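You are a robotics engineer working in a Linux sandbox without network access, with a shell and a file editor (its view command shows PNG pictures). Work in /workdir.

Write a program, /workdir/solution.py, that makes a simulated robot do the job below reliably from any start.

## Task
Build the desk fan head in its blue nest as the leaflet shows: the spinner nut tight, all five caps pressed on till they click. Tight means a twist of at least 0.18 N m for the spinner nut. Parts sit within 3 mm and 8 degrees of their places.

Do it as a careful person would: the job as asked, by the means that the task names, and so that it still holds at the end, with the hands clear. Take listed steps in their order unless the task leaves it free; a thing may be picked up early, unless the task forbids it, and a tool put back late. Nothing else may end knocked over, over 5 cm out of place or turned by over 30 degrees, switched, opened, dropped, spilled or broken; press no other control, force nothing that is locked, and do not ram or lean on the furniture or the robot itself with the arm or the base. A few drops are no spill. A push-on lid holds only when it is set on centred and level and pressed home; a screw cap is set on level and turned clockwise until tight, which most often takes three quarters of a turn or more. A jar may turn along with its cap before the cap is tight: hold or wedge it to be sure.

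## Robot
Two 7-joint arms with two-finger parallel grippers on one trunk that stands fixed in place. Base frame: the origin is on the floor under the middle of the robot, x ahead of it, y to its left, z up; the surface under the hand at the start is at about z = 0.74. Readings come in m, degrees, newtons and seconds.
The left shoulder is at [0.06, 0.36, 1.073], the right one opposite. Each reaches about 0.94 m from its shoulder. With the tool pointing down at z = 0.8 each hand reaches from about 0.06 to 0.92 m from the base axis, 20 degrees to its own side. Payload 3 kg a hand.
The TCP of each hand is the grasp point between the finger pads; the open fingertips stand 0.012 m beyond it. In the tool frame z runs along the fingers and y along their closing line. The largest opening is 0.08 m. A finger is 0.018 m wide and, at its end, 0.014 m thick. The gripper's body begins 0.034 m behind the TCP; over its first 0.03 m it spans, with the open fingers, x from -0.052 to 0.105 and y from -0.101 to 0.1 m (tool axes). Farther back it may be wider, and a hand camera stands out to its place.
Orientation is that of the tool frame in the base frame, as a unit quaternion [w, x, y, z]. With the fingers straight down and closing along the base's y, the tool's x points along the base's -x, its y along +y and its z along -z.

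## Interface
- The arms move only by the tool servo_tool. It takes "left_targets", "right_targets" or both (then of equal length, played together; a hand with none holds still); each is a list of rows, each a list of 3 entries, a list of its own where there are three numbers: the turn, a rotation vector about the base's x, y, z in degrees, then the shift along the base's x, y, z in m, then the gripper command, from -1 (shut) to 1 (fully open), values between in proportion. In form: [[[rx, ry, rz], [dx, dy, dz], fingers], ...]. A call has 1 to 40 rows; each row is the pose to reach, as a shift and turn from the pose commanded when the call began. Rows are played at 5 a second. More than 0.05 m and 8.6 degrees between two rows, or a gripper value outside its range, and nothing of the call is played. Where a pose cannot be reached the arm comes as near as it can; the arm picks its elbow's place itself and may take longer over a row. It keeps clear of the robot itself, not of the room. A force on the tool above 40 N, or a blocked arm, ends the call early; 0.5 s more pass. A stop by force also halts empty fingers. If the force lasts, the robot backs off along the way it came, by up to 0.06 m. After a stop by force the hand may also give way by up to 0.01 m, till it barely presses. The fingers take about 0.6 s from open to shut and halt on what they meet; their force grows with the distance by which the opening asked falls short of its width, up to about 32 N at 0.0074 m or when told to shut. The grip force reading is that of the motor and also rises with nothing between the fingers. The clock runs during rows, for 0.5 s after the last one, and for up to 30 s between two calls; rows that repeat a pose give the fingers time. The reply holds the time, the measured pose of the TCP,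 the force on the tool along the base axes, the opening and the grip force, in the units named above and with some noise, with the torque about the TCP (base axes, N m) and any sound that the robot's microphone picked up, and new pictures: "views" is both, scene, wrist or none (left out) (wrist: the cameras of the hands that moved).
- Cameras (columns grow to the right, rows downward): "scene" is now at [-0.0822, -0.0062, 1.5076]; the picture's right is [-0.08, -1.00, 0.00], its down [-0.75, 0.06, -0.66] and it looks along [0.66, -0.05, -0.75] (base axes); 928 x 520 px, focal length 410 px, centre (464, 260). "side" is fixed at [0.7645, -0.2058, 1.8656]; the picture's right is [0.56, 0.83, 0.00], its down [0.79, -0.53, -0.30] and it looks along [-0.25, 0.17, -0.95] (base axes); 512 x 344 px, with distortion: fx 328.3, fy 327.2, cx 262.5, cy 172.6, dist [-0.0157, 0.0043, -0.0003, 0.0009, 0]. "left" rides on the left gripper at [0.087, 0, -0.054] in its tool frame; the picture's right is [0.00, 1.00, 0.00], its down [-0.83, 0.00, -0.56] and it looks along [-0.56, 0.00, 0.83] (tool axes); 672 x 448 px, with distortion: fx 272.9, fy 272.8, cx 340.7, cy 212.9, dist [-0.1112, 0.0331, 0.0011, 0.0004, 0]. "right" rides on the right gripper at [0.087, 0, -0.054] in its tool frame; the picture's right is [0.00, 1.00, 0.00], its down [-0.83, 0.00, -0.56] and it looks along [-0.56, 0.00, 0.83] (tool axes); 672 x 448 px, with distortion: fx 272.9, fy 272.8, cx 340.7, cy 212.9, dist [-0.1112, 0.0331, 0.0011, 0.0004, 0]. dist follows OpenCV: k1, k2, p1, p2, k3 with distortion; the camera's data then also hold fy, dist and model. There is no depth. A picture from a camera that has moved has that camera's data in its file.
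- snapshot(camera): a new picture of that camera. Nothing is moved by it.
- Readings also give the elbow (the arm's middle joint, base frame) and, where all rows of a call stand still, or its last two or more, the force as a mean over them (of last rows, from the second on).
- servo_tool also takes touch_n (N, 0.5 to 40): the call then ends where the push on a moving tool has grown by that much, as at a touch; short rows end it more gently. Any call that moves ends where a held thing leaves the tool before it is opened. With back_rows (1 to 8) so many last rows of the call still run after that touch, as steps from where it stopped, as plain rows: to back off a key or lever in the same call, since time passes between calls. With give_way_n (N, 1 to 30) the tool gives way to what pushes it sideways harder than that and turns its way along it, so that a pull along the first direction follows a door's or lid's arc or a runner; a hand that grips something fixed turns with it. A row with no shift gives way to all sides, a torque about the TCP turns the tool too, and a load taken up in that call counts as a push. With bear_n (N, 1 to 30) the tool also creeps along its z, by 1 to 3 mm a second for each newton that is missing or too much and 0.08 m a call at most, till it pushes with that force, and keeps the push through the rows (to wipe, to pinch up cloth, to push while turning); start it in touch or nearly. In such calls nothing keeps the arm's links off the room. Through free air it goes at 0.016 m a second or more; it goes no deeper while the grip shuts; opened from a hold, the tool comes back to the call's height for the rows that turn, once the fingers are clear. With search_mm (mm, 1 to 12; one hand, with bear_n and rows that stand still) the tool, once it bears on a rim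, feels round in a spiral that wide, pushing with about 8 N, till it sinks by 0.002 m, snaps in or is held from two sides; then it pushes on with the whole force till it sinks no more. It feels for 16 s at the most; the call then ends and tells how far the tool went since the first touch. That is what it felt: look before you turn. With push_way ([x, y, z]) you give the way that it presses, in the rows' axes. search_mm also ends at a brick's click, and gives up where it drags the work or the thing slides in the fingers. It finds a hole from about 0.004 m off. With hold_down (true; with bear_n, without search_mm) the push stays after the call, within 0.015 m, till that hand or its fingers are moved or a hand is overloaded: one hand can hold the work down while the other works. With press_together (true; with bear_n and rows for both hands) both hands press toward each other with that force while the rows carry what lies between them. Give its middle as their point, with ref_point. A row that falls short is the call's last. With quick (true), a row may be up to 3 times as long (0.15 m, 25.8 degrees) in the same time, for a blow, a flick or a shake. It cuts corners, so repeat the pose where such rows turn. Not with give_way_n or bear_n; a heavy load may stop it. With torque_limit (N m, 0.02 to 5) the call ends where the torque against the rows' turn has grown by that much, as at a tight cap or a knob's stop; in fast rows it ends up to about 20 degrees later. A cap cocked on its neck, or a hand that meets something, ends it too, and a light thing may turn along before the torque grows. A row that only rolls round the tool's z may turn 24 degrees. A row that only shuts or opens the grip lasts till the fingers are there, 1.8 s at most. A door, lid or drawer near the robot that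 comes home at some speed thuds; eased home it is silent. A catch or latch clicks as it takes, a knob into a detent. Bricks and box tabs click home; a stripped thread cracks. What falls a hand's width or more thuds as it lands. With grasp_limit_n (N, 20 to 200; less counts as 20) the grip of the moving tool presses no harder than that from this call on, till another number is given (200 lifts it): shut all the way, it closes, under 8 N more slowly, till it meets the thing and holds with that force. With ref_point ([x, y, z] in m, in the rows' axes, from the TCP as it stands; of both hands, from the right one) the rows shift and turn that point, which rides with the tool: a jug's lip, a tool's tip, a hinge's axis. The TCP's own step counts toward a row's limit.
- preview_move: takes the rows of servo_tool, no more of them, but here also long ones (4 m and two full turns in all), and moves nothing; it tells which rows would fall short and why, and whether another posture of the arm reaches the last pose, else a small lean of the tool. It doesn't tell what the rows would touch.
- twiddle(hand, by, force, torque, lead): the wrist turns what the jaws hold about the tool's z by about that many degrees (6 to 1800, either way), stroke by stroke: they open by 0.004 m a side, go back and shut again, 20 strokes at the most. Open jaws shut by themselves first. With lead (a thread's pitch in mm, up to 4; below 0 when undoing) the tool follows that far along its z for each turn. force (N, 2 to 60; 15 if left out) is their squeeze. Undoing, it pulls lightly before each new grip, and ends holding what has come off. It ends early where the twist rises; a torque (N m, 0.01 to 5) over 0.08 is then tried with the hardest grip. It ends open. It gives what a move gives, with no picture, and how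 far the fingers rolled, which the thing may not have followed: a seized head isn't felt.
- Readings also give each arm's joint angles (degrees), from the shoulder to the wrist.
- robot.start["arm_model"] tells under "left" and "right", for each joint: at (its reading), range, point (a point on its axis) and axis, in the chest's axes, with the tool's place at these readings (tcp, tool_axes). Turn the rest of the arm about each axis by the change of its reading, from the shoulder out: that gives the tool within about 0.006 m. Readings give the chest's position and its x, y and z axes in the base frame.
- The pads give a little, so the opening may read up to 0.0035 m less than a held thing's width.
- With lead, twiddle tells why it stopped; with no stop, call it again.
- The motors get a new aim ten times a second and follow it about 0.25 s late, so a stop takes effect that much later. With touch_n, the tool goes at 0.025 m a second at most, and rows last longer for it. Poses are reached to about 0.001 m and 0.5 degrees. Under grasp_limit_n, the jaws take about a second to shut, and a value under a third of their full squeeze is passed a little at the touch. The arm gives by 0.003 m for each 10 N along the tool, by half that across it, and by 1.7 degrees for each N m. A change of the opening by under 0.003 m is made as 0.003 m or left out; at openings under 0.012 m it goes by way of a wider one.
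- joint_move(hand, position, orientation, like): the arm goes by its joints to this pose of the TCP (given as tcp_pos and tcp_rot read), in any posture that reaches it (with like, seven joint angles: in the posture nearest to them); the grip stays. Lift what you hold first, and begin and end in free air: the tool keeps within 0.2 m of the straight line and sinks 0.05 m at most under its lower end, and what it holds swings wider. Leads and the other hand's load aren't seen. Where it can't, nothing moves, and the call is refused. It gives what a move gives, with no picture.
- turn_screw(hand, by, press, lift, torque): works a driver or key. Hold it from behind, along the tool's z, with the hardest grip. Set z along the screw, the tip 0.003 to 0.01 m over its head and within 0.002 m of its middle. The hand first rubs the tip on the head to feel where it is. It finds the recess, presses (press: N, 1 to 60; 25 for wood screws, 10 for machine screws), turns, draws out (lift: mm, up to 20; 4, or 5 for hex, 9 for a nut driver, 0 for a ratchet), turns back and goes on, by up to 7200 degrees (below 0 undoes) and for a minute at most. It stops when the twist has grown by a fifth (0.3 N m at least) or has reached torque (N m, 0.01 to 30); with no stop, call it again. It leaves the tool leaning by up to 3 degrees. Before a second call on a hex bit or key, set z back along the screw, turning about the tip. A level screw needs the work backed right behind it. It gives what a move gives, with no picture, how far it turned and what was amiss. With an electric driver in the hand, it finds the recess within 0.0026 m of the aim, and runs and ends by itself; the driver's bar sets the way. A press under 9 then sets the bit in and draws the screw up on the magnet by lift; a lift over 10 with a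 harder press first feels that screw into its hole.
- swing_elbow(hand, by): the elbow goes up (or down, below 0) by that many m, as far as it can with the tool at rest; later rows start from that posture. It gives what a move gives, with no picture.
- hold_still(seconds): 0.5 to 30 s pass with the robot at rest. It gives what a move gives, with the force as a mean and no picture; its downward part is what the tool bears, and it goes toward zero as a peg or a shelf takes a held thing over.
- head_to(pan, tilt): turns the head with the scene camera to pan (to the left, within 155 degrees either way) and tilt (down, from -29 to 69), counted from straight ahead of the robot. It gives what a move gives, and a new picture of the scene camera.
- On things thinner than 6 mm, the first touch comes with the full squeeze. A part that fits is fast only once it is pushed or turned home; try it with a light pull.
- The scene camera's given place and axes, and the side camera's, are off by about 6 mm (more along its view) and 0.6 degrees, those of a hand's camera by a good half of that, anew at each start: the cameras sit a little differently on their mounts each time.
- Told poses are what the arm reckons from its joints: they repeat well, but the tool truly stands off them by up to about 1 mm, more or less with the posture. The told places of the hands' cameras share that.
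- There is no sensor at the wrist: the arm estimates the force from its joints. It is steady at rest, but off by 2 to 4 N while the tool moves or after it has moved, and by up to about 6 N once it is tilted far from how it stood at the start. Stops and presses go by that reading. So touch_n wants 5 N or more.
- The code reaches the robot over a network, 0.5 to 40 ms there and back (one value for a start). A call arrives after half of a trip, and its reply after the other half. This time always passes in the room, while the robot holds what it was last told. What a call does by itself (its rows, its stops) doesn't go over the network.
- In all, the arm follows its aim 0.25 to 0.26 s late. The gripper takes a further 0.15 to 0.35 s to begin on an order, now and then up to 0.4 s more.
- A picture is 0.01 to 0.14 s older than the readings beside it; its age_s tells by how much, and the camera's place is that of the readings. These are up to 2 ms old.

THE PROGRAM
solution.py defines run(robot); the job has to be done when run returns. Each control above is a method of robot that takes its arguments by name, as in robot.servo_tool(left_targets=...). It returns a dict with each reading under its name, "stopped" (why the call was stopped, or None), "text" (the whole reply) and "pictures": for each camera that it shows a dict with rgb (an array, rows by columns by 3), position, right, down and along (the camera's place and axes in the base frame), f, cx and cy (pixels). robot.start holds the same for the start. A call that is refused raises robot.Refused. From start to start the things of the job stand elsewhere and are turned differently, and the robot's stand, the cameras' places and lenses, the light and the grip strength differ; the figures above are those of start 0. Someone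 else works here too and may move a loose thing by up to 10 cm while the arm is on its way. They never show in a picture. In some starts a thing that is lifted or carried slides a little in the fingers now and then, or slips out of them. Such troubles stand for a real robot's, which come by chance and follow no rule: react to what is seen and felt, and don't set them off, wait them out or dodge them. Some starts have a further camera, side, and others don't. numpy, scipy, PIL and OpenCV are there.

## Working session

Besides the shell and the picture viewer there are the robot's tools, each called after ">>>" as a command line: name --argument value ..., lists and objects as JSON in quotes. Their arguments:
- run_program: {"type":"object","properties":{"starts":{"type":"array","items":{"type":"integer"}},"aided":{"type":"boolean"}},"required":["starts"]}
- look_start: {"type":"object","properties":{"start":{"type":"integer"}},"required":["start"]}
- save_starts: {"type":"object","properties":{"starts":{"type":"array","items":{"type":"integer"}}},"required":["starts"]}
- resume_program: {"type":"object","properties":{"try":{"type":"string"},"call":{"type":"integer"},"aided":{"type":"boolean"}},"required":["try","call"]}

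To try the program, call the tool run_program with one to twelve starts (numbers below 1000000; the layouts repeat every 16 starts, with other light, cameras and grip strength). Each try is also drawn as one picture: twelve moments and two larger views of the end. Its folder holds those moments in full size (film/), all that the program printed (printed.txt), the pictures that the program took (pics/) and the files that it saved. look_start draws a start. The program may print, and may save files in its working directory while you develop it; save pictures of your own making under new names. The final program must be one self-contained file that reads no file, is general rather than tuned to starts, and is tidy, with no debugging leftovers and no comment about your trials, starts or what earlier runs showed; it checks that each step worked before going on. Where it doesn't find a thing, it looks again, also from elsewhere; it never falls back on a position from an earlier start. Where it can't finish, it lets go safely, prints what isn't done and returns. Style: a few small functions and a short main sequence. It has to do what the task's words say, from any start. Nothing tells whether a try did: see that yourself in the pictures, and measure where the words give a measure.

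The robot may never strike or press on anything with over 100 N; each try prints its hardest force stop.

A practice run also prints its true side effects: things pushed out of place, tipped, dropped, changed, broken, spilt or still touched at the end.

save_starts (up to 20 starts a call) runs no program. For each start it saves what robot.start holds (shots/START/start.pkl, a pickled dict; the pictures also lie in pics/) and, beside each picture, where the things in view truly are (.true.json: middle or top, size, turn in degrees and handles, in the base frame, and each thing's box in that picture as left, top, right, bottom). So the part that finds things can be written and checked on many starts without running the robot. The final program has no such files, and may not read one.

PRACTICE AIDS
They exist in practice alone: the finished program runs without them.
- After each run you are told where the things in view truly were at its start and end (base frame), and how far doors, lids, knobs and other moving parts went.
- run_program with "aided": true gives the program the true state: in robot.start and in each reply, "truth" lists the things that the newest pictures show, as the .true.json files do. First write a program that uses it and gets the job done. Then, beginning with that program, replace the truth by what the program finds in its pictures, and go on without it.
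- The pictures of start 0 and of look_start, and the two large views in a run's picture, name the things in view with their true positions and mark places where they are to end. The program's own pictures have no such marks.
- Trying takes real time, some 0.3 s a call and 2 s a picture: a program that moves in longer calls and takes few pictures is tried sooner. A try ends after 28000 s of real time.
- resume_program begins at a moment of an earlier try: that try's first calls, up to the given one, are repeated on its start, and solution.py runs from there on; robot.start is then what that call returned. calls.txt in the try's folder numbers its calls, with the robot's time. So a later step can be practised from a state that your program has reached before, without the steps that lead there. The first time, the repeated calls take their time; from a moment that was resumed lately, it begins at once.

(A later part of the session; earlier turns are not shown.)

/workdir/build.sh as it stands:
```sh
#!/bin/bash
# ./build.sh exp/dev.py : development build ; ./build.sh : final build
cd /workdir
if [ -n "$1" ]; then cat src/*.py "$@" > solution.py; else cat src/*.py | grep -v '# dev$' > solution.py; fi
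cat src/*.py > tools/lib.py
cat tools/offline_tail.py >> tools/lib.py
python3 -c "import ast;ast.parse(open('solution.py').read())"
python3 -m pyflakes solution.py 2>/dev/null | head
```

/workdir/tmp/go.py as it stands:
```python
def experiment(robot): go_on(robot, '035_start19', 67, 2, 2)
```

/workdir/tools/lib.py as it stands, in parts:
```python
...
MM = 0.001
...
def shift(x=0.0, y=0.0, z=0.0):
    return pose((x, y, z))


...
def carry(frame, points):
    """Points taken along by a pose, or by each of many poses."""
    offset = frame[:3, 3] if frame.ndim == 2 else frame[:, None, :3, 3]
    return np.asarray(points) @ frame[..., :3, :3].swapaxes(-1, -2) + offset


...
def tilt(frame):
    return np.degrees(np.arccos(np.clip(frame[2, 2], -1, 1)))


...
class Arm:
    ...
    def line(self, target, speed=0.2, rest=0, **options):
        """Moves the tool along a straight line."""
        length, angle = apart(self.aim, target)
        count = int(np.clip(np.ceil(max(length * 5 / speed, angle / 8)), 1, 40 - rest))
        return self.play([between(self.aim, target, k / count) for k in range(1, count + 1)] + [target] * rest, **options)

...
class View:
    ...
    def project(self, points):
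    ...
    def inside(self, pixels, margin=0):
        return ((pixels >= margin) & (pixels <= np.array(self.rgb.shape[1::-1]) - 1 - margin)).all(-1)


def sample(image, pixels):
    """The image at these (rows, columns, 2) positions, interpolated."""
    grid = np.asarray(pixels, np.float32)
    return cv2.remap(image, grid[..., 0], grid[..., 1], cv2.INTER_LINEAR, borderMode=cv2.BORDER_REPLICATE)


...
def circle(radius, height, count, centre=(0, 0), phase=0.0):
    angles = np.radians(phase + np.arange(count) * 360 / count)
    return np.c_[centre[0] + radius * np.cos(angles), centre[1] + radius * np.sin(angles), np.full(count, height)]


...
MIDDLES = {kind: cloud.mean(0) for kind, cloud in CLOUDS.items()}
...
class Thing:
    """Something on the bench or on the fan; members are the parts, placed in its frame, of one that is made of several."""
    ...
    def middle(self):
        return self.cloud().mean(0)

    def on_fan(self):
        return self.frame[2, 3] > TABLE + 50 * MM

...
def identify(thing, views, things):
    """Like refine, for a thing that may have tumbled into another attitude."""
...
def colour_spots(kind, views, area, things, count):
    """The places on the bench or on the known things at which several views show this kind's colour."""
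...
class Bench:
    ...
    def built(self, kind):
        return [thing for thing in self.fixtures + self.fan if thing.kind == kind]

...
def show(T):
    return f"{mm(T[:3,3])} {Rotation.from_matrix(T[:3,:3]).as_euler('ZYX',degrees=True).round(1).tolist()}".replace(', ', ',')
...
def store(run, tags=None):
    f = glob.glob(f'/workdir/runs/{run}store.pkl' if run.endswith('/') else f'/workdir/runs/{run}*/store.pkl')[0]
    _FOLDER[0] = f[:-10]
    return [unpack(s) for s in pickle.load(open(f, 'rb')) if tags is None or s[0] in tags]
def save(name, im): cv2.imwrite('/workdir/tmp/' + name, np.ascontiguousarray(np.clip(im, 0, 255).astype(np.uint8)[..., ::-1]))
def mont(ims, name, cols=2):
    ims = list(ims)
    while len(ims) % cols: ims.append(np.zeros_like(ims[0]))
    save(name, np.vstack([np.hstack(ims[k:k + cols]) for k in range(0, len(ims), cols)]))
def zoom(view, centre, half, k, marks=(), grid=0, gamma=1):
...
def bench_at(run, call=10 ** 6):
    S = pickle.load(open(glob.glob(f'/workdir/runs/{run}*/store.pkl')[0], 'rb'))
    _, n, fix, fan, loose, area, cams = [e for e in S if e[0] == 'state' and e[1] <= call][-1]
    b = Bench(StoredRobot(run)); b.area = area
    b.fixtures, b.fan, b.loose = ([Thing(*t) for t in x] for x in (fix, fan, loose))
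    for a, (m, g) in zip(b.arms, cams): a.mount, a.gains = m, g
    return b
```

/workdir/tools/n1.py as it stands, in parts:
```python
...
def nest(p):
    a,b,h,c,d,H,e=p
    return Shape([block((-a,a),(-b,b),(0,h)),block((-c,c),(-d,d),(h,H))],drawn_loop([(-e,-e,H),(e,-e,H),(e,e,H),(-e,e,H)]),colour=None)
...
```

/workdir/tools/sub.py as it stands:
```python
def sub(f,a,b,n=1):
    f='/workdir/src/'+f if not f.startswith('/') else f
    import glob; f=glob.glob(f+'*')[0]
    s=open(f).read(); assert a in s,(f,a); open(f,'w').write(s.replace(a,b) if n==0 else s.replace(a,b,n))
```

```bash
cd /workdir; cat src/90_* exp/dev.py tools/go.sh tools/sh.sh tools/lg.sh tools/seg.sh; cat tools/offline_tail.py tools/o2.py tools/sub.py
```

```text
# ---------------------------------------------------------------- the job

def move(bench, way, grips, goal):
    """Takes a thing and puts it into the goal, or aside, unless a close look shows that it cannot be taken like that."""
    log('TAKE', way.thing.kind, way.arm.side, round(way.cost, 1), getattr(grips, '__name__', ''), goal and goal.base.kind, show(way.frame @ way.grip.tool))  # dev
    close_up(bench, way)
    if way := best_way(bench, way.thing, grips(way.thing), goal, like=way):
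        take(bench, way)
        if goal:
            set_in(bench, way.arm, goal)
        else:
            put_down(bench, way.arm)


def lift_out(bench):
    """Takes the fan, as far as it is built, out of its nest and stands it on the bench."""
    whole = joined(bench.fan)
    bench.fan, bench.loose = [], bench.loose + [whole]
    move(bench, *choose(bench, clearing_moves(bench, [whole]), "back"))


def buried(bench):
    """Whether the part that is wanted next, if it is on the bench at all, lies under the fan."""
    wanted = [thing for thing in bench.loose if thing.kind == missing(bench)[0]]
    return bench.fan and all(not thing.on_fan() and apart(thing.frame, bench.fan[0].frame)[0] < 0.13 for thing in wanted)


def clear_surroundings(bench):
    """Moves aside what the fan would put out of reach; where even the bare back is in the way, it is lifted out for that."""
    for _ in range(10):
        things = stranded(bench) if len(bench.fan) < 2 else []
        if not things:
            return
        ways = [best_way(bench, thing, any_grips(thing)) for thing in things]
        if bench.fan and not all(way and way.cost < AWKWARD for way in ways):
            lift_out(bench)
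        else:
            move(bench, *choose(bench, clearing_moves(bench, things), things[0].kind))


def missing(bench):
    return [kind for kind, count in COUNTS.items() for _ in range(count - len(bench.built(kind)))]


def empty_hands(bench):
    for arm in bench.arms:
        if arm.load:
            put_down(bench, arm)
        elif arm.fingers == -1:
            arm.open(arm.width + 10 * MM)


def stand_back(bench):
    empty_hands(bench)
    for arm in bench.arms:
        park(bench, arm)


def get_ready(bench):
    stand_back(bench)
    for arm in bench.arms:
        calibrate(bench, arm)


def build(bench):
    """Goes on with the job from however things are."""
    empty_hands(bench)
    survey(bench)
    if bench.setbacks % 5 == 2 and buried(bench):
        lift_out(bench)
        survey(bench)
    clear_surroundings(bench)
    moves = 0
    while wanted := missing(bench):
        expect(moves < 10, f"no {wanted[0]} gets onto the fan")
        move(bench, *choose(bench, building_moves(bench, wanted[0]), wanted[0]))
        moves += 1
        if len(bench.fan) > bench.progress:
            bench.progress, bench.setbacks, moves = len(bench.fan), 0, 0


def persist(bench, step, tries):
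    """Carries out a step, starting it over after each trouble, until so many tries in a row have got no further."""
    bench.setbacks = 0
    while bench.setbacks < tries:
        try:
            return step(bench)
        except Failed as trouble:
            print(trouble)
            log('FAILED', trouble)  # dev
            bench.setbacks += 1


def run(robot):
    bench = Bench(robot)
    persist(bench, get_ready, 3)
    persist(bench, build, 10)
    persist(bench, stand_back, 5)
    print("not done: " + ", ".join(missing(bench)) if missing(bench) else "the fan head is built")


# ---- development only
import pickle, time, traceback, os
np.set_printoptions(suppress=True, linewidth=200)
_LOG = open('log.txt', 'w')
_STORE = []
_REC = [None]
def log(*a):
    print(*a, file=_LOG, flush=True)
def mm(v, n=1):
    v = (np.array(v) * 1e3).round(n); return (v if n else v.astype(int)).tolist()
NAMES = {'spacer': 'spacer', 'hub': 'hub', 'blade': 'blade', 'disc': 'disc', 'nut': 'nut', 'ring': 'rim ring', 'guard': 'guard', 'stud cap': 'stud cap', 'centre cap': 'cent', 'back': 'back'}
def keep(tag, *things):
    truth = _REC[0].truth if _REC[0] else None
    if truth and tag in ('load', 'see', 'seated', 'put'):
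        F = things[2]; c = CLOUDS[things[0]]; mid = carry(F, (c.min(0) + c.max(0)) / 2)
        ts = [t for t in (truth['things'] if isinstance(truth, dict) else truth) if NAMES[things[0]] in t['name']]
        if ts:
            t = min(ts, key=lambda t: np.linalg.norm(t['centre'] - mid))
            log('      true', mm(F[:3, :3].T @ (t['centre'] - mid)), 'tilt', t['tilt'], round(tilt(F)))
    _STORE.append((tag, *[pack(t) for t in things]))
def pack(t):
    if isinstance(t, View):
        d = {k: v for k, v in t.__dict__.items() if k in ('camera', 'tool', 'width', 'focal', 'centre', 'lens', 'side', 'call')}; d['gains'] = t.arm.gains.copy(); d['_view'] = 2; return d
    if isinstance(t, (list, tuple)): return [pack(x) for x in t]
    return t
def show(T):
    return f"{mm(T[:3,3])} {Rotation.from_matrix(T[:3,:3]).as_euler('ZYX',degrees=True).round(1).tolist()}".replace(', ', ',')
_look = Arm.look
def _look2(self):
    v = _look(self); v.call, v.side, v.arm = _REC[0].n, self.side, self; return v
Arm.look = _look2
class Recorder:
    def __init__(self, robot):
        self._r = robot; self.start = robot.start; self.Refused = robot.Refused; self.n = 0; self.truth = robot.start.get('truth'); _REC[0] = self; self.t = 0
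    def __getattr__(self, name):
        def call(**kw):
            self.n += 1
            if self.t > 4500: raise RuntimeError('too long')
            try:
                r = getattr(self._r, name)(**kw)
            except self.Refused as e:
                log(f'  #{self.n} {name} REFUSED {e}'); raise
            if 'truth' in r: self.truth = r['truth']
            side = kw.get('hand') or ('left' if 'left_targets' in kw else 'right')
            if side + '_tcp_pos' in r:
                self.t = r['time_s']
                o = {k: v for k, v in kw.items() if not k.endswith('targets') and k not in ('position', 'orientation', 'like', 'hand')}
                known = ('left_', 'right_', 'left joints', 'right joints', 'chest', 'head pan', 'time_s', 'pictures', 'stops so far')
                extra = ' | '.join(l for l in r['text'].split('\n') if not l.startswith(known))
                log(f"  #{self.n} {name[:3]} {side[0]} t{r['time_s']:.0f} p{np.round(np.array(r[side+'_tcp_pos'])*1000,1).tolist()} F{r[side+'_force']} w{r[side+'_gripper_width']*1000:.1f} {o or ''} {extra}")
            return r
        return call
_run, _move = run, move
def move(bench, *a, **k):
    keep('state', _REC[0].n, [(t.kind, t.frame) for t in bench.fixtures], [(t.kind, t.frame) for t in bench.fan], [(t.kind, t.frame) for t in bench.loose], bench.area, [(x.mount, x.gains) for x in bench.arms])
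    log(f'--- call {_REC[0].n} t {_REC[0].t:.0f}')
    return _move(bench, *a, **k)
def run(robot):
    t0 = time.process_time()
    if 'arm_model' in robot.start: keep('start', {**robot.start, 'pictures': {k: {a: b for a, b in p.items() if a != 'rgb'} for k, p in robot.start['pictures'].items()}})
    try:
        globals().get('experiment', _run)(Recorder(robot))
    except Exception:
        log(traceback.format_exc()); print(traceback.format_exc()[-600:])
    log('cpu', round(time.process_time() - t0), 'calls', _REC[0].n, 't', round(_REC[0].t))
    pickle.dump(_STORE, open('store.pkl', 'wb'))
def restore(robot, folder, call, start):
    """The bench as it was at a logged state of an earlier try."""
    S = pickle.load(open(f'/workdir/runs/{folder}/store.pkl', 'rb'))
    _, n, fix, fan, loose, area, cams = [e for e in S if e[0] == 'state' and e[1] <= call][-1]
    now, first = robot.start, [e[1] for e in S if e[0] == 'start']
    robot.start = first[-1] if first else pickle.load(open(f'/workdir/shots/{start}/start.pkl', 'rb')); keep('start', robot.start)
    b = Bench(robot); b.area = area
    b.fixtures, b.fan, b.loose = ([Thing(*t) for t in x] for x in (fix, fan, loose))
    for a, (m, g) in zip(b.arms, cams): a.read(now); a.mount, a.gains, a.fingers = m, g, a.width / 0.04 - 1
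    b.progress = len(b.fan)
    return b
def go_on(robot, folder, call, until=None, tries=5):
    global missing
    _missing = missing
    if until: missing = lambda b: _missing(b) if len(b.fan) < until else []
    b = restore(robot, folder, call, 0)
    for a in b.arms: a.fingers = -1 if a.width < 0.001 else a.fingers
    persist(b, build, tries); persist(b, stand_back, 5); print(missing(b))
#!/bin/bash
cd /workdir; echo "def experiment(robot): go_on(robot, '$1', $2)" > tmp/go.py; ./build.sh exp/dev.py tmp/go.py
#!/bin/bash
# short log
/workdir/tools/lg.sh $1 | grep -v '^      [0-9]\|near\|^survey' | sed -E 's/^  see ([a-z ]+) \[[^]]*\] \[[^]]*\]/  see \1/; s/let go at .*\] / /' | awk '/^      true/{printf " T%s %s/%s", $2, $4, $5; next} /^---/{printf "\n#%s", $3; next} /^(TAKE|PUT|  short|  shut|  sink|  click)/{printf " |%s", $0; next} {printf "\n%s", $0}' | sed -E 's/(TAKE [^[]*)\[[^]]*\] \[[^,]*,([^,]*),[^]]*\]/\1lean \2/; s/(PUT) [^[]*\[[^]]*\] \[[^,]*,([^,]*),[^]]*\]/\1 lean \2/; s/_grips//; s/  +/ /g'
#!/bin/bash
# compact log of a run: lg.sh RUN [all]
f=$(ls -d /workdir/runs/$1*/ | head -1)log.txt
if [ -n "$2" ]; then sed -E 's/  #/#/; s/ +$//; s/, /,/g; s/the force on the tool changed by as much as was asked.*/TOUCH/' $f | grep -v '^   cand'; else grep -v '^  #' $f | grep -v '^   cand' | sed 's/, /,/g'; fi
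#!/bin/bash
# seg.sh RUN FROM TO : log between calls
/workdir/tools/lg.sh $1 all | grep -v '^survey\|near' | awk -v a=$2 -v b=$3 '/^#/{n=substr($1,2)+0} n>=a&&n<=b' | sed -E 's/; the commanded.*//; s/ ser / /; s/stopped in row/stop/' | cut -c1-${4:-150}

import pickle, glob, time
np.set_printoptions(suppress=True, linewidth=200)
def log(*a): print(*a)
def keep(*a): pass
def mm(v, n=1):
    v = (np.array(v) * 1e3).round(n); return (v if n else v.astype(int)).tolist()
def show(T):
    return f"{mm(T[:3,3])} {Rotation.from_matrix(T[:3,:3]).as_euler('ZYX',degrees=True).round(1).tolist()}".replace(', ', ',')
class LazyView(View):
    def __getattr__(self, name):
        if name != 'rgb': raise AttributeError(name)
        self.rgb = cv2.imread(shot_files(self.folder)[self.call])[..., ::-1].astype(np.float32) * np.float32(self.gains); return self.rgb
_FOLDER = [None]
import functools, re
@functools.cache
def shot_files(folder):
    calls = [int(m) for m in re.findall(r'^  #(\d+) (?:\w+ [lr] |\w+ REF)', open(folder + '/log.txt').read(), re.M)]
    total = re.findall(r'calls (\d+) t', open(folder + '/log.txt').read())
    shots = sorted(set(range(1, (int(total[-1]) if total else max(calls)) + 1)) - set(calls))
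    files = sorted((f for f in glob.glob(folder + '/pics/*.png') if '/000_' not in f), key=lambda f: int(f.split('/')[-1].split('_')[0]))
    return dict(zip(shots[::-1], files[::-1]))
def finger_screen(v): return finger_shape(v.width), v.tool
def unpack(t):
    if isinstance(t, dict) and t.get('_view') == 2:
        v = LazyView.__new__(LazyView); v.__dict__.update(t); v.folder = _FOLDER[0]; v.screens = [finger_screen(v)]; return v
    if isinstance(t, dict) and '_view' in t:
        v = View.__new__(View); v.__dict__.update(t); v.rgb = t['rgb'].astype(np.float32); v.centre = np.where(np.abs(v.centre - [340.7, 212.9]) < 0.01, v.centre - 0.5, v.centre); v.screens = [finger_screen(v)]; return v
    if isinstance(t, (list, tuple)): return [unpack(x) for x in t]
    return t
def store(run, tags=None):
    f = glob.glob(f'/workdir/runs/{run}store.pkl' if run.endswith('/') else f'/workdir/runs/{run}*/store.pkl')[0]
    _FOLDER[0] = f[:-10]
    return [unpack(s) for s in pickle.load(open(f, 'rb')) if tags is None or s[0] in tags]
def save(name, im): cv2.imwrite('/workdir/tmp/' + name, np.ascontiguousarray(np.clip(im, 0, 255).astype(np.uint8)[..., ::-1]))
def mont(ims, name, cols=2):
    ims = list(ims)
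    while len(ims) % cols: ims.append(np.zeros_like(ims[0]))
    save(name, np.vstack([np.hstack(ims[k:k + cols]) for k in range(0, len(ims), cols)]))
def zoom(view, centre, half, k, marks=(), grid=0, gamma=1):
    hx, hy = (half, half) if np.isscalar(half) else half
    x0, y0 = int(centre[0] - hx), int(centre[1] - hy)
    M = np.array([[k, 0, -k * x0 + (k - 1) / 2], [0, k, -k * y0 + (k - 1) / 2]], float)
    im = np.clip(cv2.warpAffine(view.rgb, M, (int(2 * hx * k), int(2 * hy * k)), flags=cv2.INTER_CUBIC), 0, 255)
    im = (255 * (im / 255) ** gamma).astype(np.uint8)
    for uv, col in marks:
        for p in np.reshape(uv, (-1, 2)) @ M[:, :2].T + M[:, 2]:
            if np.all(np.abs(p) < 1e4): cv2.circle(im, (int(p[0] * 16), int(p[1] * 16)), 12, col, -1, cv2.LINE_AA, 4)
    if grid:
        for x in range(-(-x0 // grid) * grid, int(x0 + 2 * hx), grid):
            X = int((x - x0 + .5) * k); cv2.line(im, (X, 0), (X, 8), (255, 0, 255)); cv2.putText(im, str(x), (X - 10, 20), 0, .35, (255, 0, 255))
        for y in range(-(-y0 // grid) * grid, int(y0 + 2 * hy), grid):
            Y = int((y - y0 + .5) * k); cv2.line(im, (0, Y), (8, Y), (255, 0, 255)); cv2.putText(im, str(y), (10, Y + 4), 0, .35, (255, 0, 255))
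    return im
class FakeRobot:
    def __init__(self, s): self.start = pickle.load(open(f'/workdir/shots/{s}/start.pkl', 'rb'))
def overlay(view, items, half=70, k=4, centre=None, screens=(), gamma=1, grid=0):
    marks = []
    for shape, T in items:
        ch, px, ac, ol, w = edge_marks(view, shape, T, screens)
        marks += [(px[ol], (0, 255, 0)), (px[~ol], (0, 200, 255))]
    if centre is None: centre = np.concatenate([m[0] for m in marks]).mean(0)
    return zoom(view, centre, half, k, marks, grid, gamma)
class StoredRobot:
    def __init__(self, run):
        self.start = [e[1] for e in pickle.load(open(glob.glob(f'/workdir/runs/{run}*/store.pkl')[0], 'rb')) if e[0] == 'start'][-1]
def bench_at(run, call=10 ** 6):
    S = pickle.load(open(glob.glob(f'/workdir/runs/{run}*/store.pkl')[0], 'rb'))
    _, n, fix, fan, loose, area, cams = [e for e in S if e[0] == 'state' and e[1] <= call][-1]
    b = Bench(StoredRobot(run)); b.area = area
    b.fixtures, b.fan, b.loose = ([Thing(*t) for t in x] for x in (fix, fan, loose))
    for a, (m, g) in zip(b.arms, cams): a.mount, a.gains = m, g
    return b
from lib import *
import sys,lib
run,kind=sys.argv[1:3]; P=np.array(eval(sys.argv[3]))*MM
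b=bench_at(run,int(sys.argv[4]))
S=store(run,['survey']); lib.log=lambda *a: print(*a) if a[0].startswith('   cand') else 0
things=[t for t in b.things() if t.kind!=kind or t in b.fan]
for i in eval(sys.argv[5]):
    views=S[i][1]; t0=time.time()
    t=find(kind,views,np.array(b.area)+(-.01,.01),things); print('=>',t and show(t.frame),round(time.time()-t0))
vs=[v for v in views if v.inside(v.project(P))]
mont([zoom(v,v.project(P),40,4) for v in vs][:6],'a.png',3)
def sub(f,a,b,n=1):
    f='/workdir/src/'+f if not f.startswith('/') else f
    import glob; f=glob.glob(f+'*')[0]
    s=open(f).read(); assert a in s,(f,a); open(f,'w').write(s.replace(a,b) if n==0 else s.replace(a,b,n))
```

```bash
cd /workdir; ls runs | tail -20; tools/lg.sh 039 | cut -c1-200 | head -70; ls runs/039*/pics | wc -l
```

```text
031_start23
031_start24
031_start28
032_start24
033_start24
034_start22
035_start19
035_start25
035_start26
035_start27
035_start29
035_start30
035_start31
035_start36
035_start37
035_start44
036_start25
037_start25
038_start19
039_start19
   spot spacer [623.7,-187.2,797.0] 0.44
   spot spacer [401.5,-12.0,745.0] 0.43
   spot spacer [404.5,39.0,745.0] 0.38
   spot spacer [623.7,-186.9,805.0] 0.34
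      0 [(5,0.31,0.31),(7,0.32,0.32),(38,0.34,0.34),(40,0.32,0.32),(43,0.29,0.29),(37,0.34,0.34),(39,0.36,0.36),(41,0.34,0.34),(90,0.31,0.31),(87,0.35,0.35),(88,0.34,0.34),(84,0.34,0.34),(90,0.31,0.31
      0 [(2,0.31,0.31),(7,0.32,0.32),(44,0.37,0.37),(35,0.3,0.3),(37,0.31,0.31),(38,0.29,0.29),(40,0.33,0.33),(49,0.32,0.32),(97,0.31,0.31),(88,0.35,0.35),(84,0.35,0.35),(94,0.31,0.31),(79,0.34,0.34),
  tracked spacer [626.1,-190.2,795.7] [-154.6,85.4,55.5] 0.42 3
      true [-4.8,-0.0,7.6] tilt 15 87
      0 [(0,0.02,0.02),(0,0.03,0.03),(41,0.03,0.03),(36,0.05,0.05),(37,0.06,0.06),(44,0.06,0.06),(40,0.05,0.05),(36,0.05,0.05),(90,0.0,0.0),(96,0.07,0.07),(93,0.03,0.03),(89,0.09,0.09),(89,0.03,0.03),
  tracked spacer [400.0,-10.4,740.0] [-0.0,-0.0,-0.0] 0.02 3
      true [216.0,-173.6,56.5] tilt 15 0
      0 [(0,0.0,0.0),(0,0.0,0.0),(40,0.0,0.0),(39,0.0,0.0),(40,0.0,0.0),(40,0.0,0.0),(40,0.0,0.0),(40,0.0,0.0),(90,0.0,0.0),(89,0.0,0.0),(90,0.0,0.0),(90,0.0,0.0),(90,0.0,0.0),(89,0.0,0.0),(93,0.0,0.0
  tracked spacer [404.3,39.5,740.0] [0.0,-0.0,-0.0] 0.0 3
      true [211.7,-223.5,56.5] tilt 15 0
survey [('nest',[606,-169,740]),('leaflet',[870,-216,740]),('rack',[467,91,739]),('back',[606,-169,740]),('ring',[698,41,740]),('guard',[713,-392,740]),('disc',[512,-537,738]),('hub',[470,-390,739]),(
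FAILED no spacer can be taken
   spot spacer [401.5,-9.0,745.0] 0.54
   spot spacer [401.5,9.0,745.0] 0.47
   spot spacer [404.5,33.0,745.0] 0.47
      0 [(0,0.02,0.02),(0,0.04,0.04),(30,0.04,0.04),(32,0.07,0.07),(39,0.06,0.06),(44,0.06,0.06),(38,0.05,0.05),(37,0.06,0.06),(90,0.0,0.0),(92,0.01,0.01),(89,0.03,0.03),(89,0.12,0.12),(88,0.03,0.03),
  tracked spacer [398.3,-0.0,738.3] [168.5,86.2,-101.9] 0.13 3
      true [-79.3,211.9,179.9] tilt 15 91
      0 [(0,0.02,0.02),(0,0.02,0.02),(38,0.02,0.02),(34,0.05,0.05),(39,0.02,0.02),(43,0.06,0.06),(37,0.05,0.05),(35,0.05,0.05),(91,0.0,0.0),(87,0.02,0.02),(89,0.01,0.01),(90,0.04,0.04),(90,0.01,0.01),
  tracked spacer [399.7,8.9,740.0] [0.0,-0.0,-0.0] 0.02 3
      true [216.3,-192.9,56.5] tilt 15 0
      0 [(0,0.0,0.0),(0,0.0,0.0),(40,0.0,0.0),(40,0.0,0.0),(40,0.0,0.0),(40,0.0,0.0),(40,0.0,0.0),(40,0.0,0.0),(91,0.0,0.0),(89,0.0,0.0),(90,0.0,0.0),(90,0.0,0.0),(90,0.0,0.0),(90,0.0,0.0),(90,0.0,0.0
  tracked spacer [404.9,32.5,740.0] [-0.0,-0.0,0.0] 0.0 3
      true [211.1,-216.5,56.5] tilt 15 0
survey [('nest',[606,-169,740]),('leaflet',[870,-216,740]),('rack',[467,91,739]),('back',[606,-169,740]),('ring',[698,41,740]),('guard',[714,-392,739]),('disc',[512,-537,738]),('hub',[469,-390,738]),(
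FAILED no spacer can be taken
cpu 50 calls 129 t 377
76
```

```bash
cd /workdir; ./build.sh exp/dev.py; cd tools; cat > q1.py <<'E'
from lib import *
import lib
S=store('039',['see']); b=bench_at('035_start19',67)
_,kind,views,frame=S[0]
P=np.array([616,-185,801])*MM
mont([zoom(v,v.project(P),50,4) for v in views],'a.png',3)
print([show(v.camera) for v in views])
things=[t for t in b.things() if t.kind!='spacer']
t0=time.time()
f,a=identify(Thing('spacer',shift(*P-MIDDLES['spacer'])),views,things); print(show(f),a,tilt(f),time.time()-t0)
E
python3 q1.py
```

```text
['[652.5,-158.6,931.0] [-120.2,-0.0,160.6]', '[612.1,-227.7,961.1] [-120.2,-0.0,160.6]', '[684.2,-222.7,920.9] [-120.2,-0.1,160.5]']
      0 [(14, 0.78, 0.78), (13, 0.84, 0.84), (15, 0.83, 0.83), (21, 0.72, 0.72), (20, 0.76, 0.76)]
[615.0,-183.0,794.9] [0.8,8.4,11.4] 0.784898830305348 14.159493468186215 0.24699044227600098
```

View /workdir/tmp/a.png

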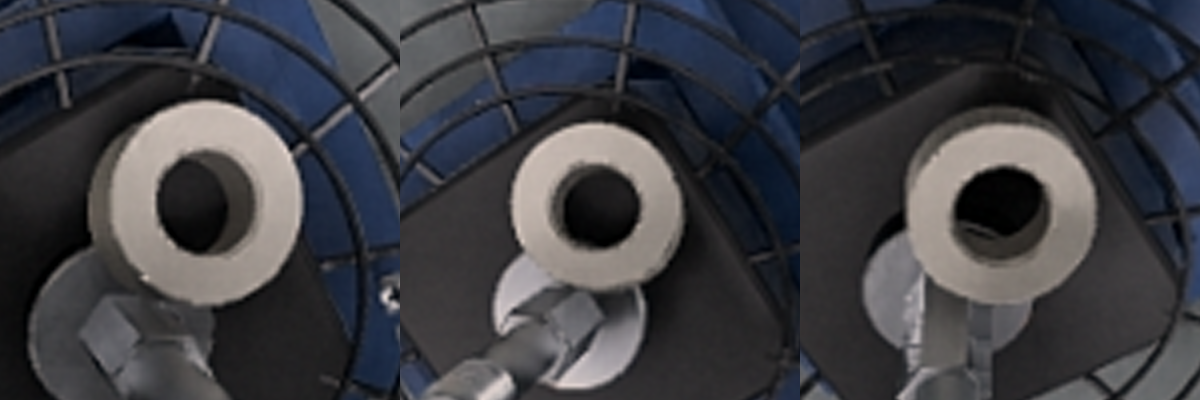

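```bash
cd /workdir/tools; python3 - <<'E'
from sub import sub
sub('70','''    blobs = cv2.GaussianBlur(shown, (0, 0), 0.7 * size) - 1.3 * cv2.GaussianBlur(shown, (0, 0), 2 * size)
    columns, rows = (np.round(pixels) * inside[:, None]).astype(int).T
    return 2 * blobs[rows, columns] * inside
''','''    shown, steps = cv2.GaussianBlur(shown, (0, 0), 0.7 * size), np.round(circle(2.3 * size, 0, 16)[:8, :2]).astype(int)
    blobs = shown - np.max([np.roll(shown, step, (0, 1)) + np.roll(shown, -step, (0, 1)) for step in steps], 0) / 2
    columns, rows = (np.round(pixels) * inside[:, None]).astype(int).T
    return 1.6 * blobs[rows, columns] * inside
''')
sub('80','''        places = colour_spots(kind, close, spot[:2, None] + (-0.025, 0.025), bench.things(), 1) + [spot] if close else []
        fits = [identify(Thing(kind, shift(*place - MIDDLES[kind])), close, bench.things()) for place in places]
''','''        middles = colour_spots(kind, close, spot[:2, None] + (-0.025, 0.025), bench.things(), 1) if close else []
        places = [middle + step for middle in middles for step in (0, *circle(6 * MM, 0, 6))]
        fits = [identify(Thing(kind, shift(*place - MIDDLES[kind])), close, bench.things()) for place in places]
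''')
E
cd ..; ./build.sh exp/dev.py; cd tools; cat > q1.py <<'E'
from lib import *
import lib
lib.log=lambda *a: print(*a) if 'spot' in a[0] else 0
b=bench_at('035_start19',67)
things=[t for t in b.things() if t.kind!='spacer']
for _,views in store('039',['survey']):
    t0=time.time(); spots=colour_spots('spacer',views,np.array(b.area)+(0.015,-0.015),things,4); print(time.time()-t0)
_,kind,close,frame=store('039',['see'])[0]
spot=np.array([623.7,-187.2,797.0])*MM
middles = colour_spots(kind, close, spot[:2, None] + (-0.025, 0.025), things, 1)
places = [middle + step for middle in middles for step in (0, *circle(6 * MM, 0, 6))]
for p in places:
    f,a=identify(Thing(kind, shift(*p - MIDDLES[kind])), close, things); print(show(f),a,tilt(f))
E
python3 q1.py
```

```text
   spot spacer [623.7, -187.2, 797.0] 0.44
   spot spacer [479.5, -96.0, 745.0] 0.33
   spot spacer [401.5, -15.0, 745.0] 0.28
   spot spacer [485.5, -114.0, 745.0] 0.27
0.37548065185546875
   spot spacer [619.8, -191.0, 805.0] 0.46
   spot spacer [404.5, -12.0, 745.0] 0.35
   spot spacer [485.5, -111.0, 745.0] 0.31
   spot spacer [518.5, -243.0, 745.0] 0.27
0.3658466339111328
   spot spacer [623.7, -186.9, 805.0] 0.34
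[626.2,-190.1,800.7] [174.9,87.5,23.7] 0.37800354442363 87.72664162047995
[625.4,-182.9,803.6] [60.8,88.2,94.3] 0.4313741409620572 90.13653799866655
[621.5,-181.2,802.1] [-2.7,84.4,-3.6] 0.37406587283051174 84.40424518954201
[621.9,-182.7,803.0] [0.8,-6.6,-3.3] 0.26532465018732015 7.328493681135437
[615.2,-182.9,795.9] [0.6,4.7,12.2] 0.8484703145613307 13.018809918305736
[619.7,-191.5,797.8] [-3.5,-3.6,1.2] 0.34618623685834604 3.7634244644517567
[622.0,-189.0,804.6] [87.1,88.7,116.6] 0.4881031043146092 90.57763889097282
```

```bash
cd /workdir/tools; python3 - <<'E'
from sub import sub
sub('80','(0, *circle(6 * MM, 0, 6))]','(0, *circle(5 * MM, 0, 4), *circle(10 * MM, 0, 8))]')
E
cd ..; tools/go.sh 035_start19 '67, 3, 4'
```

```text
(no output)
```

>>> resume_program --try "035_start19" --call 67 --aided true

```text
start 19: the program ran to its end; ended at 826 s after 372 calls; force stops 0; side effects: none; picture: runs/040_start19/film.png
truly, at the start (base frame, m): spacer ring middle [0.444, -0.475, 0.744], turned 142.0 degrees; impeller hub middle [0.469, -0.392, 0.746], turned -30.0 degrees; fan blade middle [0.453, 0.27, 0.75], turned -144.0 degrees; fan blade middle [0.419, -0.062, 0.748], turned 109.0 degrees; fan blade middle [0.471, 0.116, 0.769], turned 0.0 degrees; fan blade middle [0.471, 0.066, 0.769], turned 0.0 degrees; fan blade middle [0.657, 0.252, 0.748], turned 58.0 degrees; fan blade middle [0.468, -0.22, 0.748], turned -95.0 degrees; clamp disc middle [0.512, -0.538, 0.744], turned -172.0 degrees; rim ring middle [0.697, 0.04, 0.755], turned 170.0 degrees; wire front guard middle [0.714, -0.394, 0.759], turned -101.0 degrees; spinner nut middle [0.565, -0.402, 0.748], turned 70.0 degrees; stud cap middle [0.53, 0.088, 0.747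], turned -50.0 degrees; stud cap middle [0.586, -0.335, 0.747], turned 172.0 degrees; stud cap middle [0.762, -0.194, 0.747], turned 176.0 degrees; stud cap middle [0.456, -0.525, 0.747], turned 94.0 degrees
truly, at the end (base frame, m): spacer ring middle [0.619, -0.187, 0.801], turned 150.0 degrees; impeller hub middle [0.469, -0.392, 0.746], turned -30.0 degrees; fan blade middle [0.453, 0.27, 0.75], turned -144.0 degrees; fan blade middle [0.419, -0.062, 0.748], turned 109.0 degrees; fan blade middle [0.471, 0.116, 0.769], turned 0.0 degrees; fan blade middle [0.471, 0.066, 0.769], turned 0.0 degrees; fan blade middle [0.657, 0.252, 0.748], turned 58.0 degrees; fan blade middle [0.468, -0.22, 0.748], turned -95.0 degrees; clamp disc middle [0.512, -0.538, 0.744], turned -172.0 degrees; rim ring middle [0.697, 0.04, 0.755], turned 170.0 degrees; wire front guard middle [0.714, -0.394, 0.759], turned -101.0 degrees; spinner nut middle [0.565, -0.402, 0.748], turned 70.0 degrees; stud cap middle [0.53, 0.088, 0.747], turned -50.0 degrees; stud cap middle [0.586, -0.335, 0.747], turned 172.0 degrees; stud cap middle [0.762, -0.194, 0.747], turned 176.0 degrees; stud cap middle [0.456, -0.525, 0.747], turned 94.0 degrees
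the spacer is not where it was
no spacer can be taken
the spacer is not where it was
no spacer can be taken
['spacer', 'hub', 'blade', 'blade', 'blade', 'blade', 'blade', 'blade', 'disc', 'nut', 'ring', 'guard', 'stud cap', 'stud cap', 'stud cap', 'stud cap', 'centre cap']
```

```bash
cd /workdir; tools/lg.sh 040 | grep -v '^      0' | cut -c1-200 | head -70
```

```text
   spot spacer [619.8,-186.8,797.0] 0.43
   spot spacer [482.5,-96.0,745.0] 0.33
   spot spacer [404.5,-12.0,745.0] 0.27
   spot spacer [623.7,-186.9,805.0] 0.13
  tracked spacer [615.7,-182.6,795.7] [1.9,8.5,12.1] 0.84 3
      true [-0.5,-0.3,1.1] tilt 15 15
survey [('nest',[606,-169,740]),('leaflet',[870,-216,740]),('rack',[467,91,738]),('back',[606,-169,740]),('ring',[698,41,740]),('guard',[714,-392,739]),('disc',[512,-536,738]),('hub',[470,-390,739]),(
--- call 36 t 180
TAKE back right 0.0 any_grips None [605.5,-169.0,840.0] [-89.9,-0.0,-180.0]
  see back [0.2,-0.4,-0.6] [-0.0,-0.0,0.0] 0.81 0.88 3 [605.8,-169.4,739.4] [0.1,-0.0,0.0]
    near spacer [0.5,0.0,0.1] [0.1,-1.5,-0.1] 0.88
  shut 7.8 [5.2,9.7]
  load back [-0.0,-0.0,-0.0] [-0.1,0.1,0.2] 0.74 w 7.8 tcp [-0.1,0.2,99.6] [-89.9,-0.0,-179.9]
PUT back [745.5,-634.4,831.1] [-89.9,-0.0,-179.9]
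  short 0.9
  lies [745.9,-634.8,731.4] [-0.0,0.1,0.0] let go at [745.4,-635.0,731.4] [0.1,0.1,0.0] 1.0 1.0
--- call 71 t 252
TAKE spacer right 0.0 any_grips None [617.9,-185.3,809.0] [-13.3,9.8,-170.2]
  see spacer [-3.0,1.5,-1.8] [-55.9,74.9,36.6] 0.17 0.14 3 [613.0,-180.8,794.6] [-21.6,88.5,70.2]
      true [9.6,160.3,462.0] tilt 11 89
FAILED the spacer is not where it was
   spot spacer [404.5,-12.0,745.0] 0.31
   spot spacer [536.5,-6.0,745.0] 0.26
   spot spacer [464.5,-93.0,745.0] 0.24
  tracked spacer [] 0 3
  tracked spacer [] 0 3
  tracked spacer [] 0 3
survey [('nest',[606,-169,740]),('leaflet',[870,-216,740]),('rack',[467,91,738]),('back',[746,-635,731]),('ring',[697,41,740]),('guard',[714,-392,739]),('disc',[512,-537,739]),('hub',[469,-390,738]),(
--- call 146 t 397
TAKE back right 0.1 setting_grips nest [746.0,-634.8,831.4] [165.0,-0.1,180.0]
  see back [-0.1,-0.7,0.1] [0.1,-0.0,-0.0] 0.78 0.86 3 [745.8,-635.5,731.5] [0.1,0.1,0.0]
  shut 7.4 [5.2,9.7]
  load back [-0.0,0.1,-0.1] [0.0,-0.2,0.0] 0.73 w 7.4 tcp [0.2,-0.1,100.5] [165.0,-0.1,180.0]
  load back [0.0,0.0,-0.0] [0.1,0.0,0.0] 0.76 w 7.4 tcp [0.2,-0.1,100.5] [164.9,-0.1,180.0]
  base nest [-0.3,-0.8,1.1] [0.1,-0.0,-0.0] 0.76 3 0.0
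  sink -1.5 [-0.0,-0.3]
  seated back [0.4,-0.3,-1.9] [-0.1,-0.1,-0.0] 0.88
FAILED no spacer can be taken
   spot spacer [623.4,-187.7,806.0] 0.47
   spot spacer [623.0,-197.2,788.3] 0.34
   spot spacer [404.5,-12.0,745.0] 0.28
   spot spacer [623.4,-187.7,806.0] 0.37
  tracked spacer [617.7,-185.3,794.9] [-58.9,14.1,-3.0] 0.83 3
      true [0.6,-0.2,2.0] tilt 11 14
survey [('nest',[605,-170,741]),('leaflet',[869,-216,740]),('rack',[467,91,737]),('back',[605,-170,741]),('ring',[698,41,739]),('guard',[714,-392,739]),('disc',[512,-537,738]),('hub',[469,-390,738]),(
--- call 220 t 528
TAKE back right 0.1 any_grips None [605.2,-169.9,841.1] [-164.8,0.0,-180.0]
  see back [0.5,0.0,-1.5] [-0.1,-0.0,0.0] 0.78 0.85 3 [605.8,-169.8,739.6] [0.1,-0.0,-0.0]
    near spacer [1.4,1.1,1.2] [0.5,-4.6,1.8] 0.86
  shut 7.4 [5.2,9.7]
  load back [-0.0,0.0,-0.4] [-0.1,-0.4,0.1] 0.73 w 7.4 tcp [0.7,0.2,100.0] [-165.0,-0.4,-180.0]
PUT back [746.2,-679.4,831.5] [-165.0,-0.4,-180.0]
  short 0.8
  lies [746.1,-680.2,731.4] [0.0,0.1,-0.0] let go at [745.9,-680.1,731.3] [-0.1,0.1,-0.0] 1.0 1.0
--- call 256 t 606
TAKE spacer right 0.0 any_grips None [621.0,-187.8,809.2] [-88.5,7.7,174.4]
  see spacer [-0.1,0.7,2.8] [176.4,47.0,17.0] 0.18 0.58 3 [620.4,-186.0,798.4] [119.6,37.5,19.0]
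      true [-403.3,22.0,-346.8] tilt 11 41
FAILED the spacer is not where it was
   spot spacer [401.5,-12.0,745.0] 0.28
   spot spacer [533.5,186.0,745.0] 0.24
   spot spacer [530.5,204.0,745.0] 0.21
  tracked spacer [] 0 3
  tracked spacer [] 0 3
  tracked spacer [] 0 3
survey [('nest',[605,-170,741]),('leaflet',[869,-216,740]),('rack',[467,91,738]),('back',[746,-680,731]),('ring',[698,41,739]),('guard',[714,-392,739]),('disc',[512,-537,739]),('hub',[469,-390,738]),(
--- call 331 t 751
TAKE back right 0.1 setting_grips nest [746.2,-680.1,831.4] [135.0,-0.0,-179.9]
  see back [-0.2,-0.1,0.0] [-0.1,-0.0,-0.0] 0.74 0.86 3 [745.8,-680.3,731.5] [-0.0,0.1,-0.0]
  shut 7.4 [5.2,9.7]
```

```bash
cd /workdir/tools; python3 - <<'E'
from sub import sub
sub('76','''    near = [thing for thing in bench.loose if thing.kind != "back" and np.linalg.norm((thing.middle() - nest[:3, 3])[:2]) < 0.17]
''','''    near = [thing for thing in bench.loose
            if thing.kind != "back" and not thing.on_fan() and np.linalg.norm((thing.middle() - nest[:3, 3])[:2]) < 0.17]
''')
sub('60','TABLE + 50 * MM','TABLE + 46 * MM')
E
cd ..; tools/go.sh 035_start19 '67, 2, 2'
```

```text
(no output)
```

>>> resume_program --try "035_start19" --call 67 --aided true

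```text
start 19: the program ran to its end; ended at 260 s after 61 calls; force stops 0; side effects: none; picture: runs/041_start19/film.png
truly, at the start (base frame, m): spacer ring middle [0.444, -0.475, 0.744], turned 142.0 degrees; impeller hub middle [0.469, -0.392, 0.746], turned -30.0 degrees; fan blade middle [0.453, 0.27, 0.75], turned -144.0 degrees; fan blade middle [0.419, -0.062, 0.748], turned 109.0 degrees; fan blade middle [0.471, 0.116, 0.769], turned 0.0 degrees; fan blade middle [0.471, 0.066, 0.769], turned 0.0 degrees; fan blade middle [0.657, 0.252, 0.748], turned 58.0 degrees; fan blade middle [0.468, -0.22, 0.748], turned -95.0 degrees; clamp disc middle [0.512, -0.538, 0.744], turned -172.0 degrees; rim ring middle [0.697, 0.04, 0.755], turned 170.0 degrees; wire front guard middle [0.714, -0.394, 0.759], turned -101.0 degrees; spinner nut middle [0.565, -0.402, 0.748], turned 70.0 degrees; stud cap middle [0.53, 0.088, 0.747], turned -50.0 degrees; stud cap middle [0.586, -0.335, 0.747], turned 172.0 degrees; stud cap middle [0.762, -0.194, 0.747], turned 176.0 degrees; stud cap middle [0.456, -0.525, 0.747], turned 94.0 degrees
truly, at the end (base frame, m): spacer ring middle [0.616, -0.184, 0.801], turned 145.0 degrees; impeller hub middle [0.469, -0.392, 0.746], turned -30.0 degrees; fan blade middle [0.453, 0.27, 0.75], turned -144.0 degrees; fan blade middle [0.419, -0.062, 0.748], turned 109.0 degrees; fan blade middle [0.471, 0.116, 0.769], turned 0.0 degrees; fan blade middle [0.471, 0.066, 0.769], turned 0.0 degrees; fan blade middle [0.657, 0.252, 0.748], turned 58.0 degrees; fan blade middle [0.468, -0.22, 0.748], turned -95.0 degrees; clamp disc middle [0.512, -0.538, 0.744], turned -172.0 degrees; rim ring middle [0.697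, 0.04, 0.755], turned 170.0 degrees; wire front guard middle [0.714, -0.394, 0.759], turned -101.0 degrees; spinner nut middle [0.565, -0.402, 0.748], turned 70.0 degrees; stud cap middle [0.53, 0.088, 0.747], turned -50.0 degrees; stud cap middle [0.586, -0.335, 0.747], turned 172.0 degrees; stud cap middle [0.762, -0.194, 0.747], turned 176.0 degrees; stud cap middle [0.456, -0.525, 0.747], turned 94.0 degrees
no spacer can be taken
no spacer can be taken
['spacer', 'hub', 'blade', 'blade', 'blade', 'blade', 'blade', 'blade', 'disc', 'nut', 'ring', 'guard', 'stud cap', 'stud cap', 'stud cap', 'stud cap', 'centre cap']
```

```bash
cd /workdir; tools/lg.sh 041 | grep -v '^      0' | cut -c1-200 | head -70; tools/sh.sh 035_start26 | grep -n -i 'fail' | head; tools/sh.sh 035_start30 | grep -B3 -i 'fail' | head -40
```

```text
   spot spacer [619.8,-186.8,797.0] 0.42
   spot spacer [479.5,-96.0,745.0] 0.32
   spot spacer [401.5,-12.0,745.0] 0.28
   spot spacer [623.5,-183.1,797.0] 0.14
  tracked spacer [615.7,-182.7,795.0] [1.0,8.2,11.4] 0.81 3
      true [-0.6,-0.1,1.7] tilt 15 14
survey [('nest',[606,-169,740]),('leaflet',[870,-216,740]),('rack',[467,91,738]),('back',[606,-169,740]),('ring',[698,41,740]),('guard',[714,-392,739]),('disc',[512,-536,738]),('hub',[470,-390,739]),(
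FAILED no spacer can be taken
survey [('nest',[606,-169,740]),('leaflet',[870,-216,740]),('rack',[467,91,738]),('back',[606,-169,740]),('spacer',[616,-183,795]),('ring',[698,41,739]),('guard',[714,-392,739]),('disc',[512,-537,738]
FAILED no spacer can be taken
cpu 50 calls 61 t 260
6:FAILED the spacer cannot be taken as it lies
9:FAILED the spacer cannot be taken as it lies
12:FAILED the spacer cannot be taken as it lies
53:FAILED the blade is not on its seat
83:FAILED the blade cannot be set in as it is held |PUT lean 0.0 | short 0.7 T[-0.7,-0.2,-0.1] 47/46
102:FAILED the blade has slipped out of the fingers
105:FAILED the blade has slipped out of the fingers
108:FAILED the blade has slipped out of the fingers
126:FAILED no blade can be taken
127:FAILED no blade can be taken
 seated blade [-0.2,0.2,-0.4] [-0.1,2.0,0.2] 0.73 T[-0.6,-0.1,0.9] 2/2
#185 |TAKE blade left 0.3 <lambda> rack lean 0.0
 see blade 0.7 0.68 3 [743.1,377.6,750.2] [-140.4,17.4,-44.5] T[-0.4,0.3,-0.2] 47/47 | shut 15.2 [10.0,13.0]
FAILED the fingers did not get hold of the blade
--
 load blade [1.0,0.5,2.1] [-9.5,-8.5,45.4] 0.52 w 12.1 tcp [4.8,0.3,4.4] [-178.9,4.1,-179.5] T[-1.1,0.7,0.5] 3/4 | shut 12.1 [10.0,13.0]
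 load blade [2.9,1.1,6.8] [0.9,9.2,-0.2] 0.48 w 12.1 tcp [1.9,-0.0,7.2] [-179.8,13.2,-179.9] T[-0.9,0.8,-0.3] 13/13
 load blade [-0.4,0.0,0.1] [0.3,-0.1,-0.0] 0.59 w 12.1 tcp [2.3,-0.0,7.1] [179.9,13.1,-180.0] T[0.2,0.3,-0.7] 13/13
FAILED the blade cannot be set in as it is held |PUT lean 0.0 | short 0.1 T[-0.2,0.2,0.5] 47/47
--
 base guard [-0.1,1.8,-0.3] [-0.3,0.0,0.0] 0.66 3 0.2 | sink 4.1 [0.4,0.1]
 searched -5.3 [2.0,-3.1]
 seated stud cap [0.2,-1.0,4.4] [0.0,0.2,1.1] 0.46 T[-0.6,-0.4,0.4] 16/1
FAILED the right hand did not get where it was to go
--
 searched 0.7 [-1.6,3.4]
 seated stud cap [0.7,0.1,0.8] [0.0,0.8,-0.5] 0.58 T[-1.1,0.4,1.9] 0/1 | click True 132.6
 seated stud cap [0.1,0.2,-0.0] [0.1,0.5,-0.0] 0.57 T[-0.5,0.4,0.7] 0/1
FAILED no stud cap can be taken
FAILED no stud cap can be taken
FAILED no stud cap can be taken
FAILED no stud cap can be taken
FAILED no stud cap can be taken
FAILED no stud cap can be taken
FAILED no stud cap can be taken
FAILED no stud cap can be taken
FAILED no stud cap can be taken
FAILED no stud cap can be taken
FAILED no stud cap can be taken
FAILED no stud cap can be taken
FAILED no stud cap can be taken
FAILED no stud cap can be taken
FAILED no stud cap can be taken
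FAILED no stud cap can be taken
FAILED no stud cap can be taken
FAILED no stud cap can be taken
FAILED no stud cap can be taken
FAILED no stud cap can be taken
FAILED no stud cap can be taken
FAILED no stud cap can be taken
```

```bash
cd /workdir/tools; cat > q2.py <<'E'
from lib import *
import lib
b=bench_at('035_start19',67)
B=b.built('back')[0].frame
views=[v for s in store('040',['see','put','base']) if s[1] in('spacer',) for v in s[2]][:3]
S=store('040',['see','put'])
print([(s[0],s[1],show(s[3])) for s in S])
rs=np.arange(10,90,0.25); zs=np.arange(45,80,0.25)
tot=np.zeros((len(zs),len(rs))); cnt=tot.copy()
for s in S:
  if s[1]=='back':
    for v in s[2]:
      for a in range(0,360,5):
        R,Z=np.meshgrid(rs,zs); P=np.stack([R*np.cos(np.radians(a)),R*np.sin(np.radians(a)),Z],-1)*MM
        px=v.project(carry(s[3],P)); ok=v.inside(px)
        tot+=sample(v.rgb,px).max(-1)*ok; cnt+=ok
im=tot/np.maximum(cnt,1); im=(im-im.min())/np.ptp(im)*255
im=cv2.resize(im[::-1],None,fx=3,fy=3); im=np.dstack([im]*3).astype(np.uint8).copy()
for r in range(10,90,10): cv2.putText(im,str(r),(int((r-10)*12),12),0,.4,(255,0,0)); cv2.line(im,(int((r-10)*12),0),(int((r-10)*12),20),(255,0,0))
for z in range(50,80,5): y=int((80-z)*12); cv2.putText(im,str(z),(0,y),0,.4,(255,0,0)); cv2.line(im,(0,y),(20,y),(255,0,0))
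save('a.png',im)
E
python3 q2.py
```

```text
[('see', 'spacer', '[615.7,-182.6,795.7] [1.9,8.5,12.1]'), ('see', 'back', '[605.8,-169.4,739.4] [0.1,-0.0,0.0]'), ('put', 'back', '[745.9,-634.8,731.4] [-0.0,0.1,0.0]'), ('see', 'spacer', '[613.0,-180.8,794.6] [-21.6,88.5,70.2]'), ('see', 'back', '[745.8,-635.5,731.5] [0.1,0.1,0.0]'), ('see', 'spacer', '[617.7,-185.3,794.9] [-58.9,14.1,-3.0]'), ('see', 'back', '[605.8,-169.8,739.6] [0.1,-0.0,-0.0]'), ('put', 'back', '[746.1,-680.2,731.4] [0.0,0.1,-0.0]'), ('see', 'spacer', '[620.4,-186.0,798.4] [119.6,37.5,19.0]'), ('see', 'back', '[745.8,-680.3,731.5] [-0.0,0.1,-0.0]')]
```

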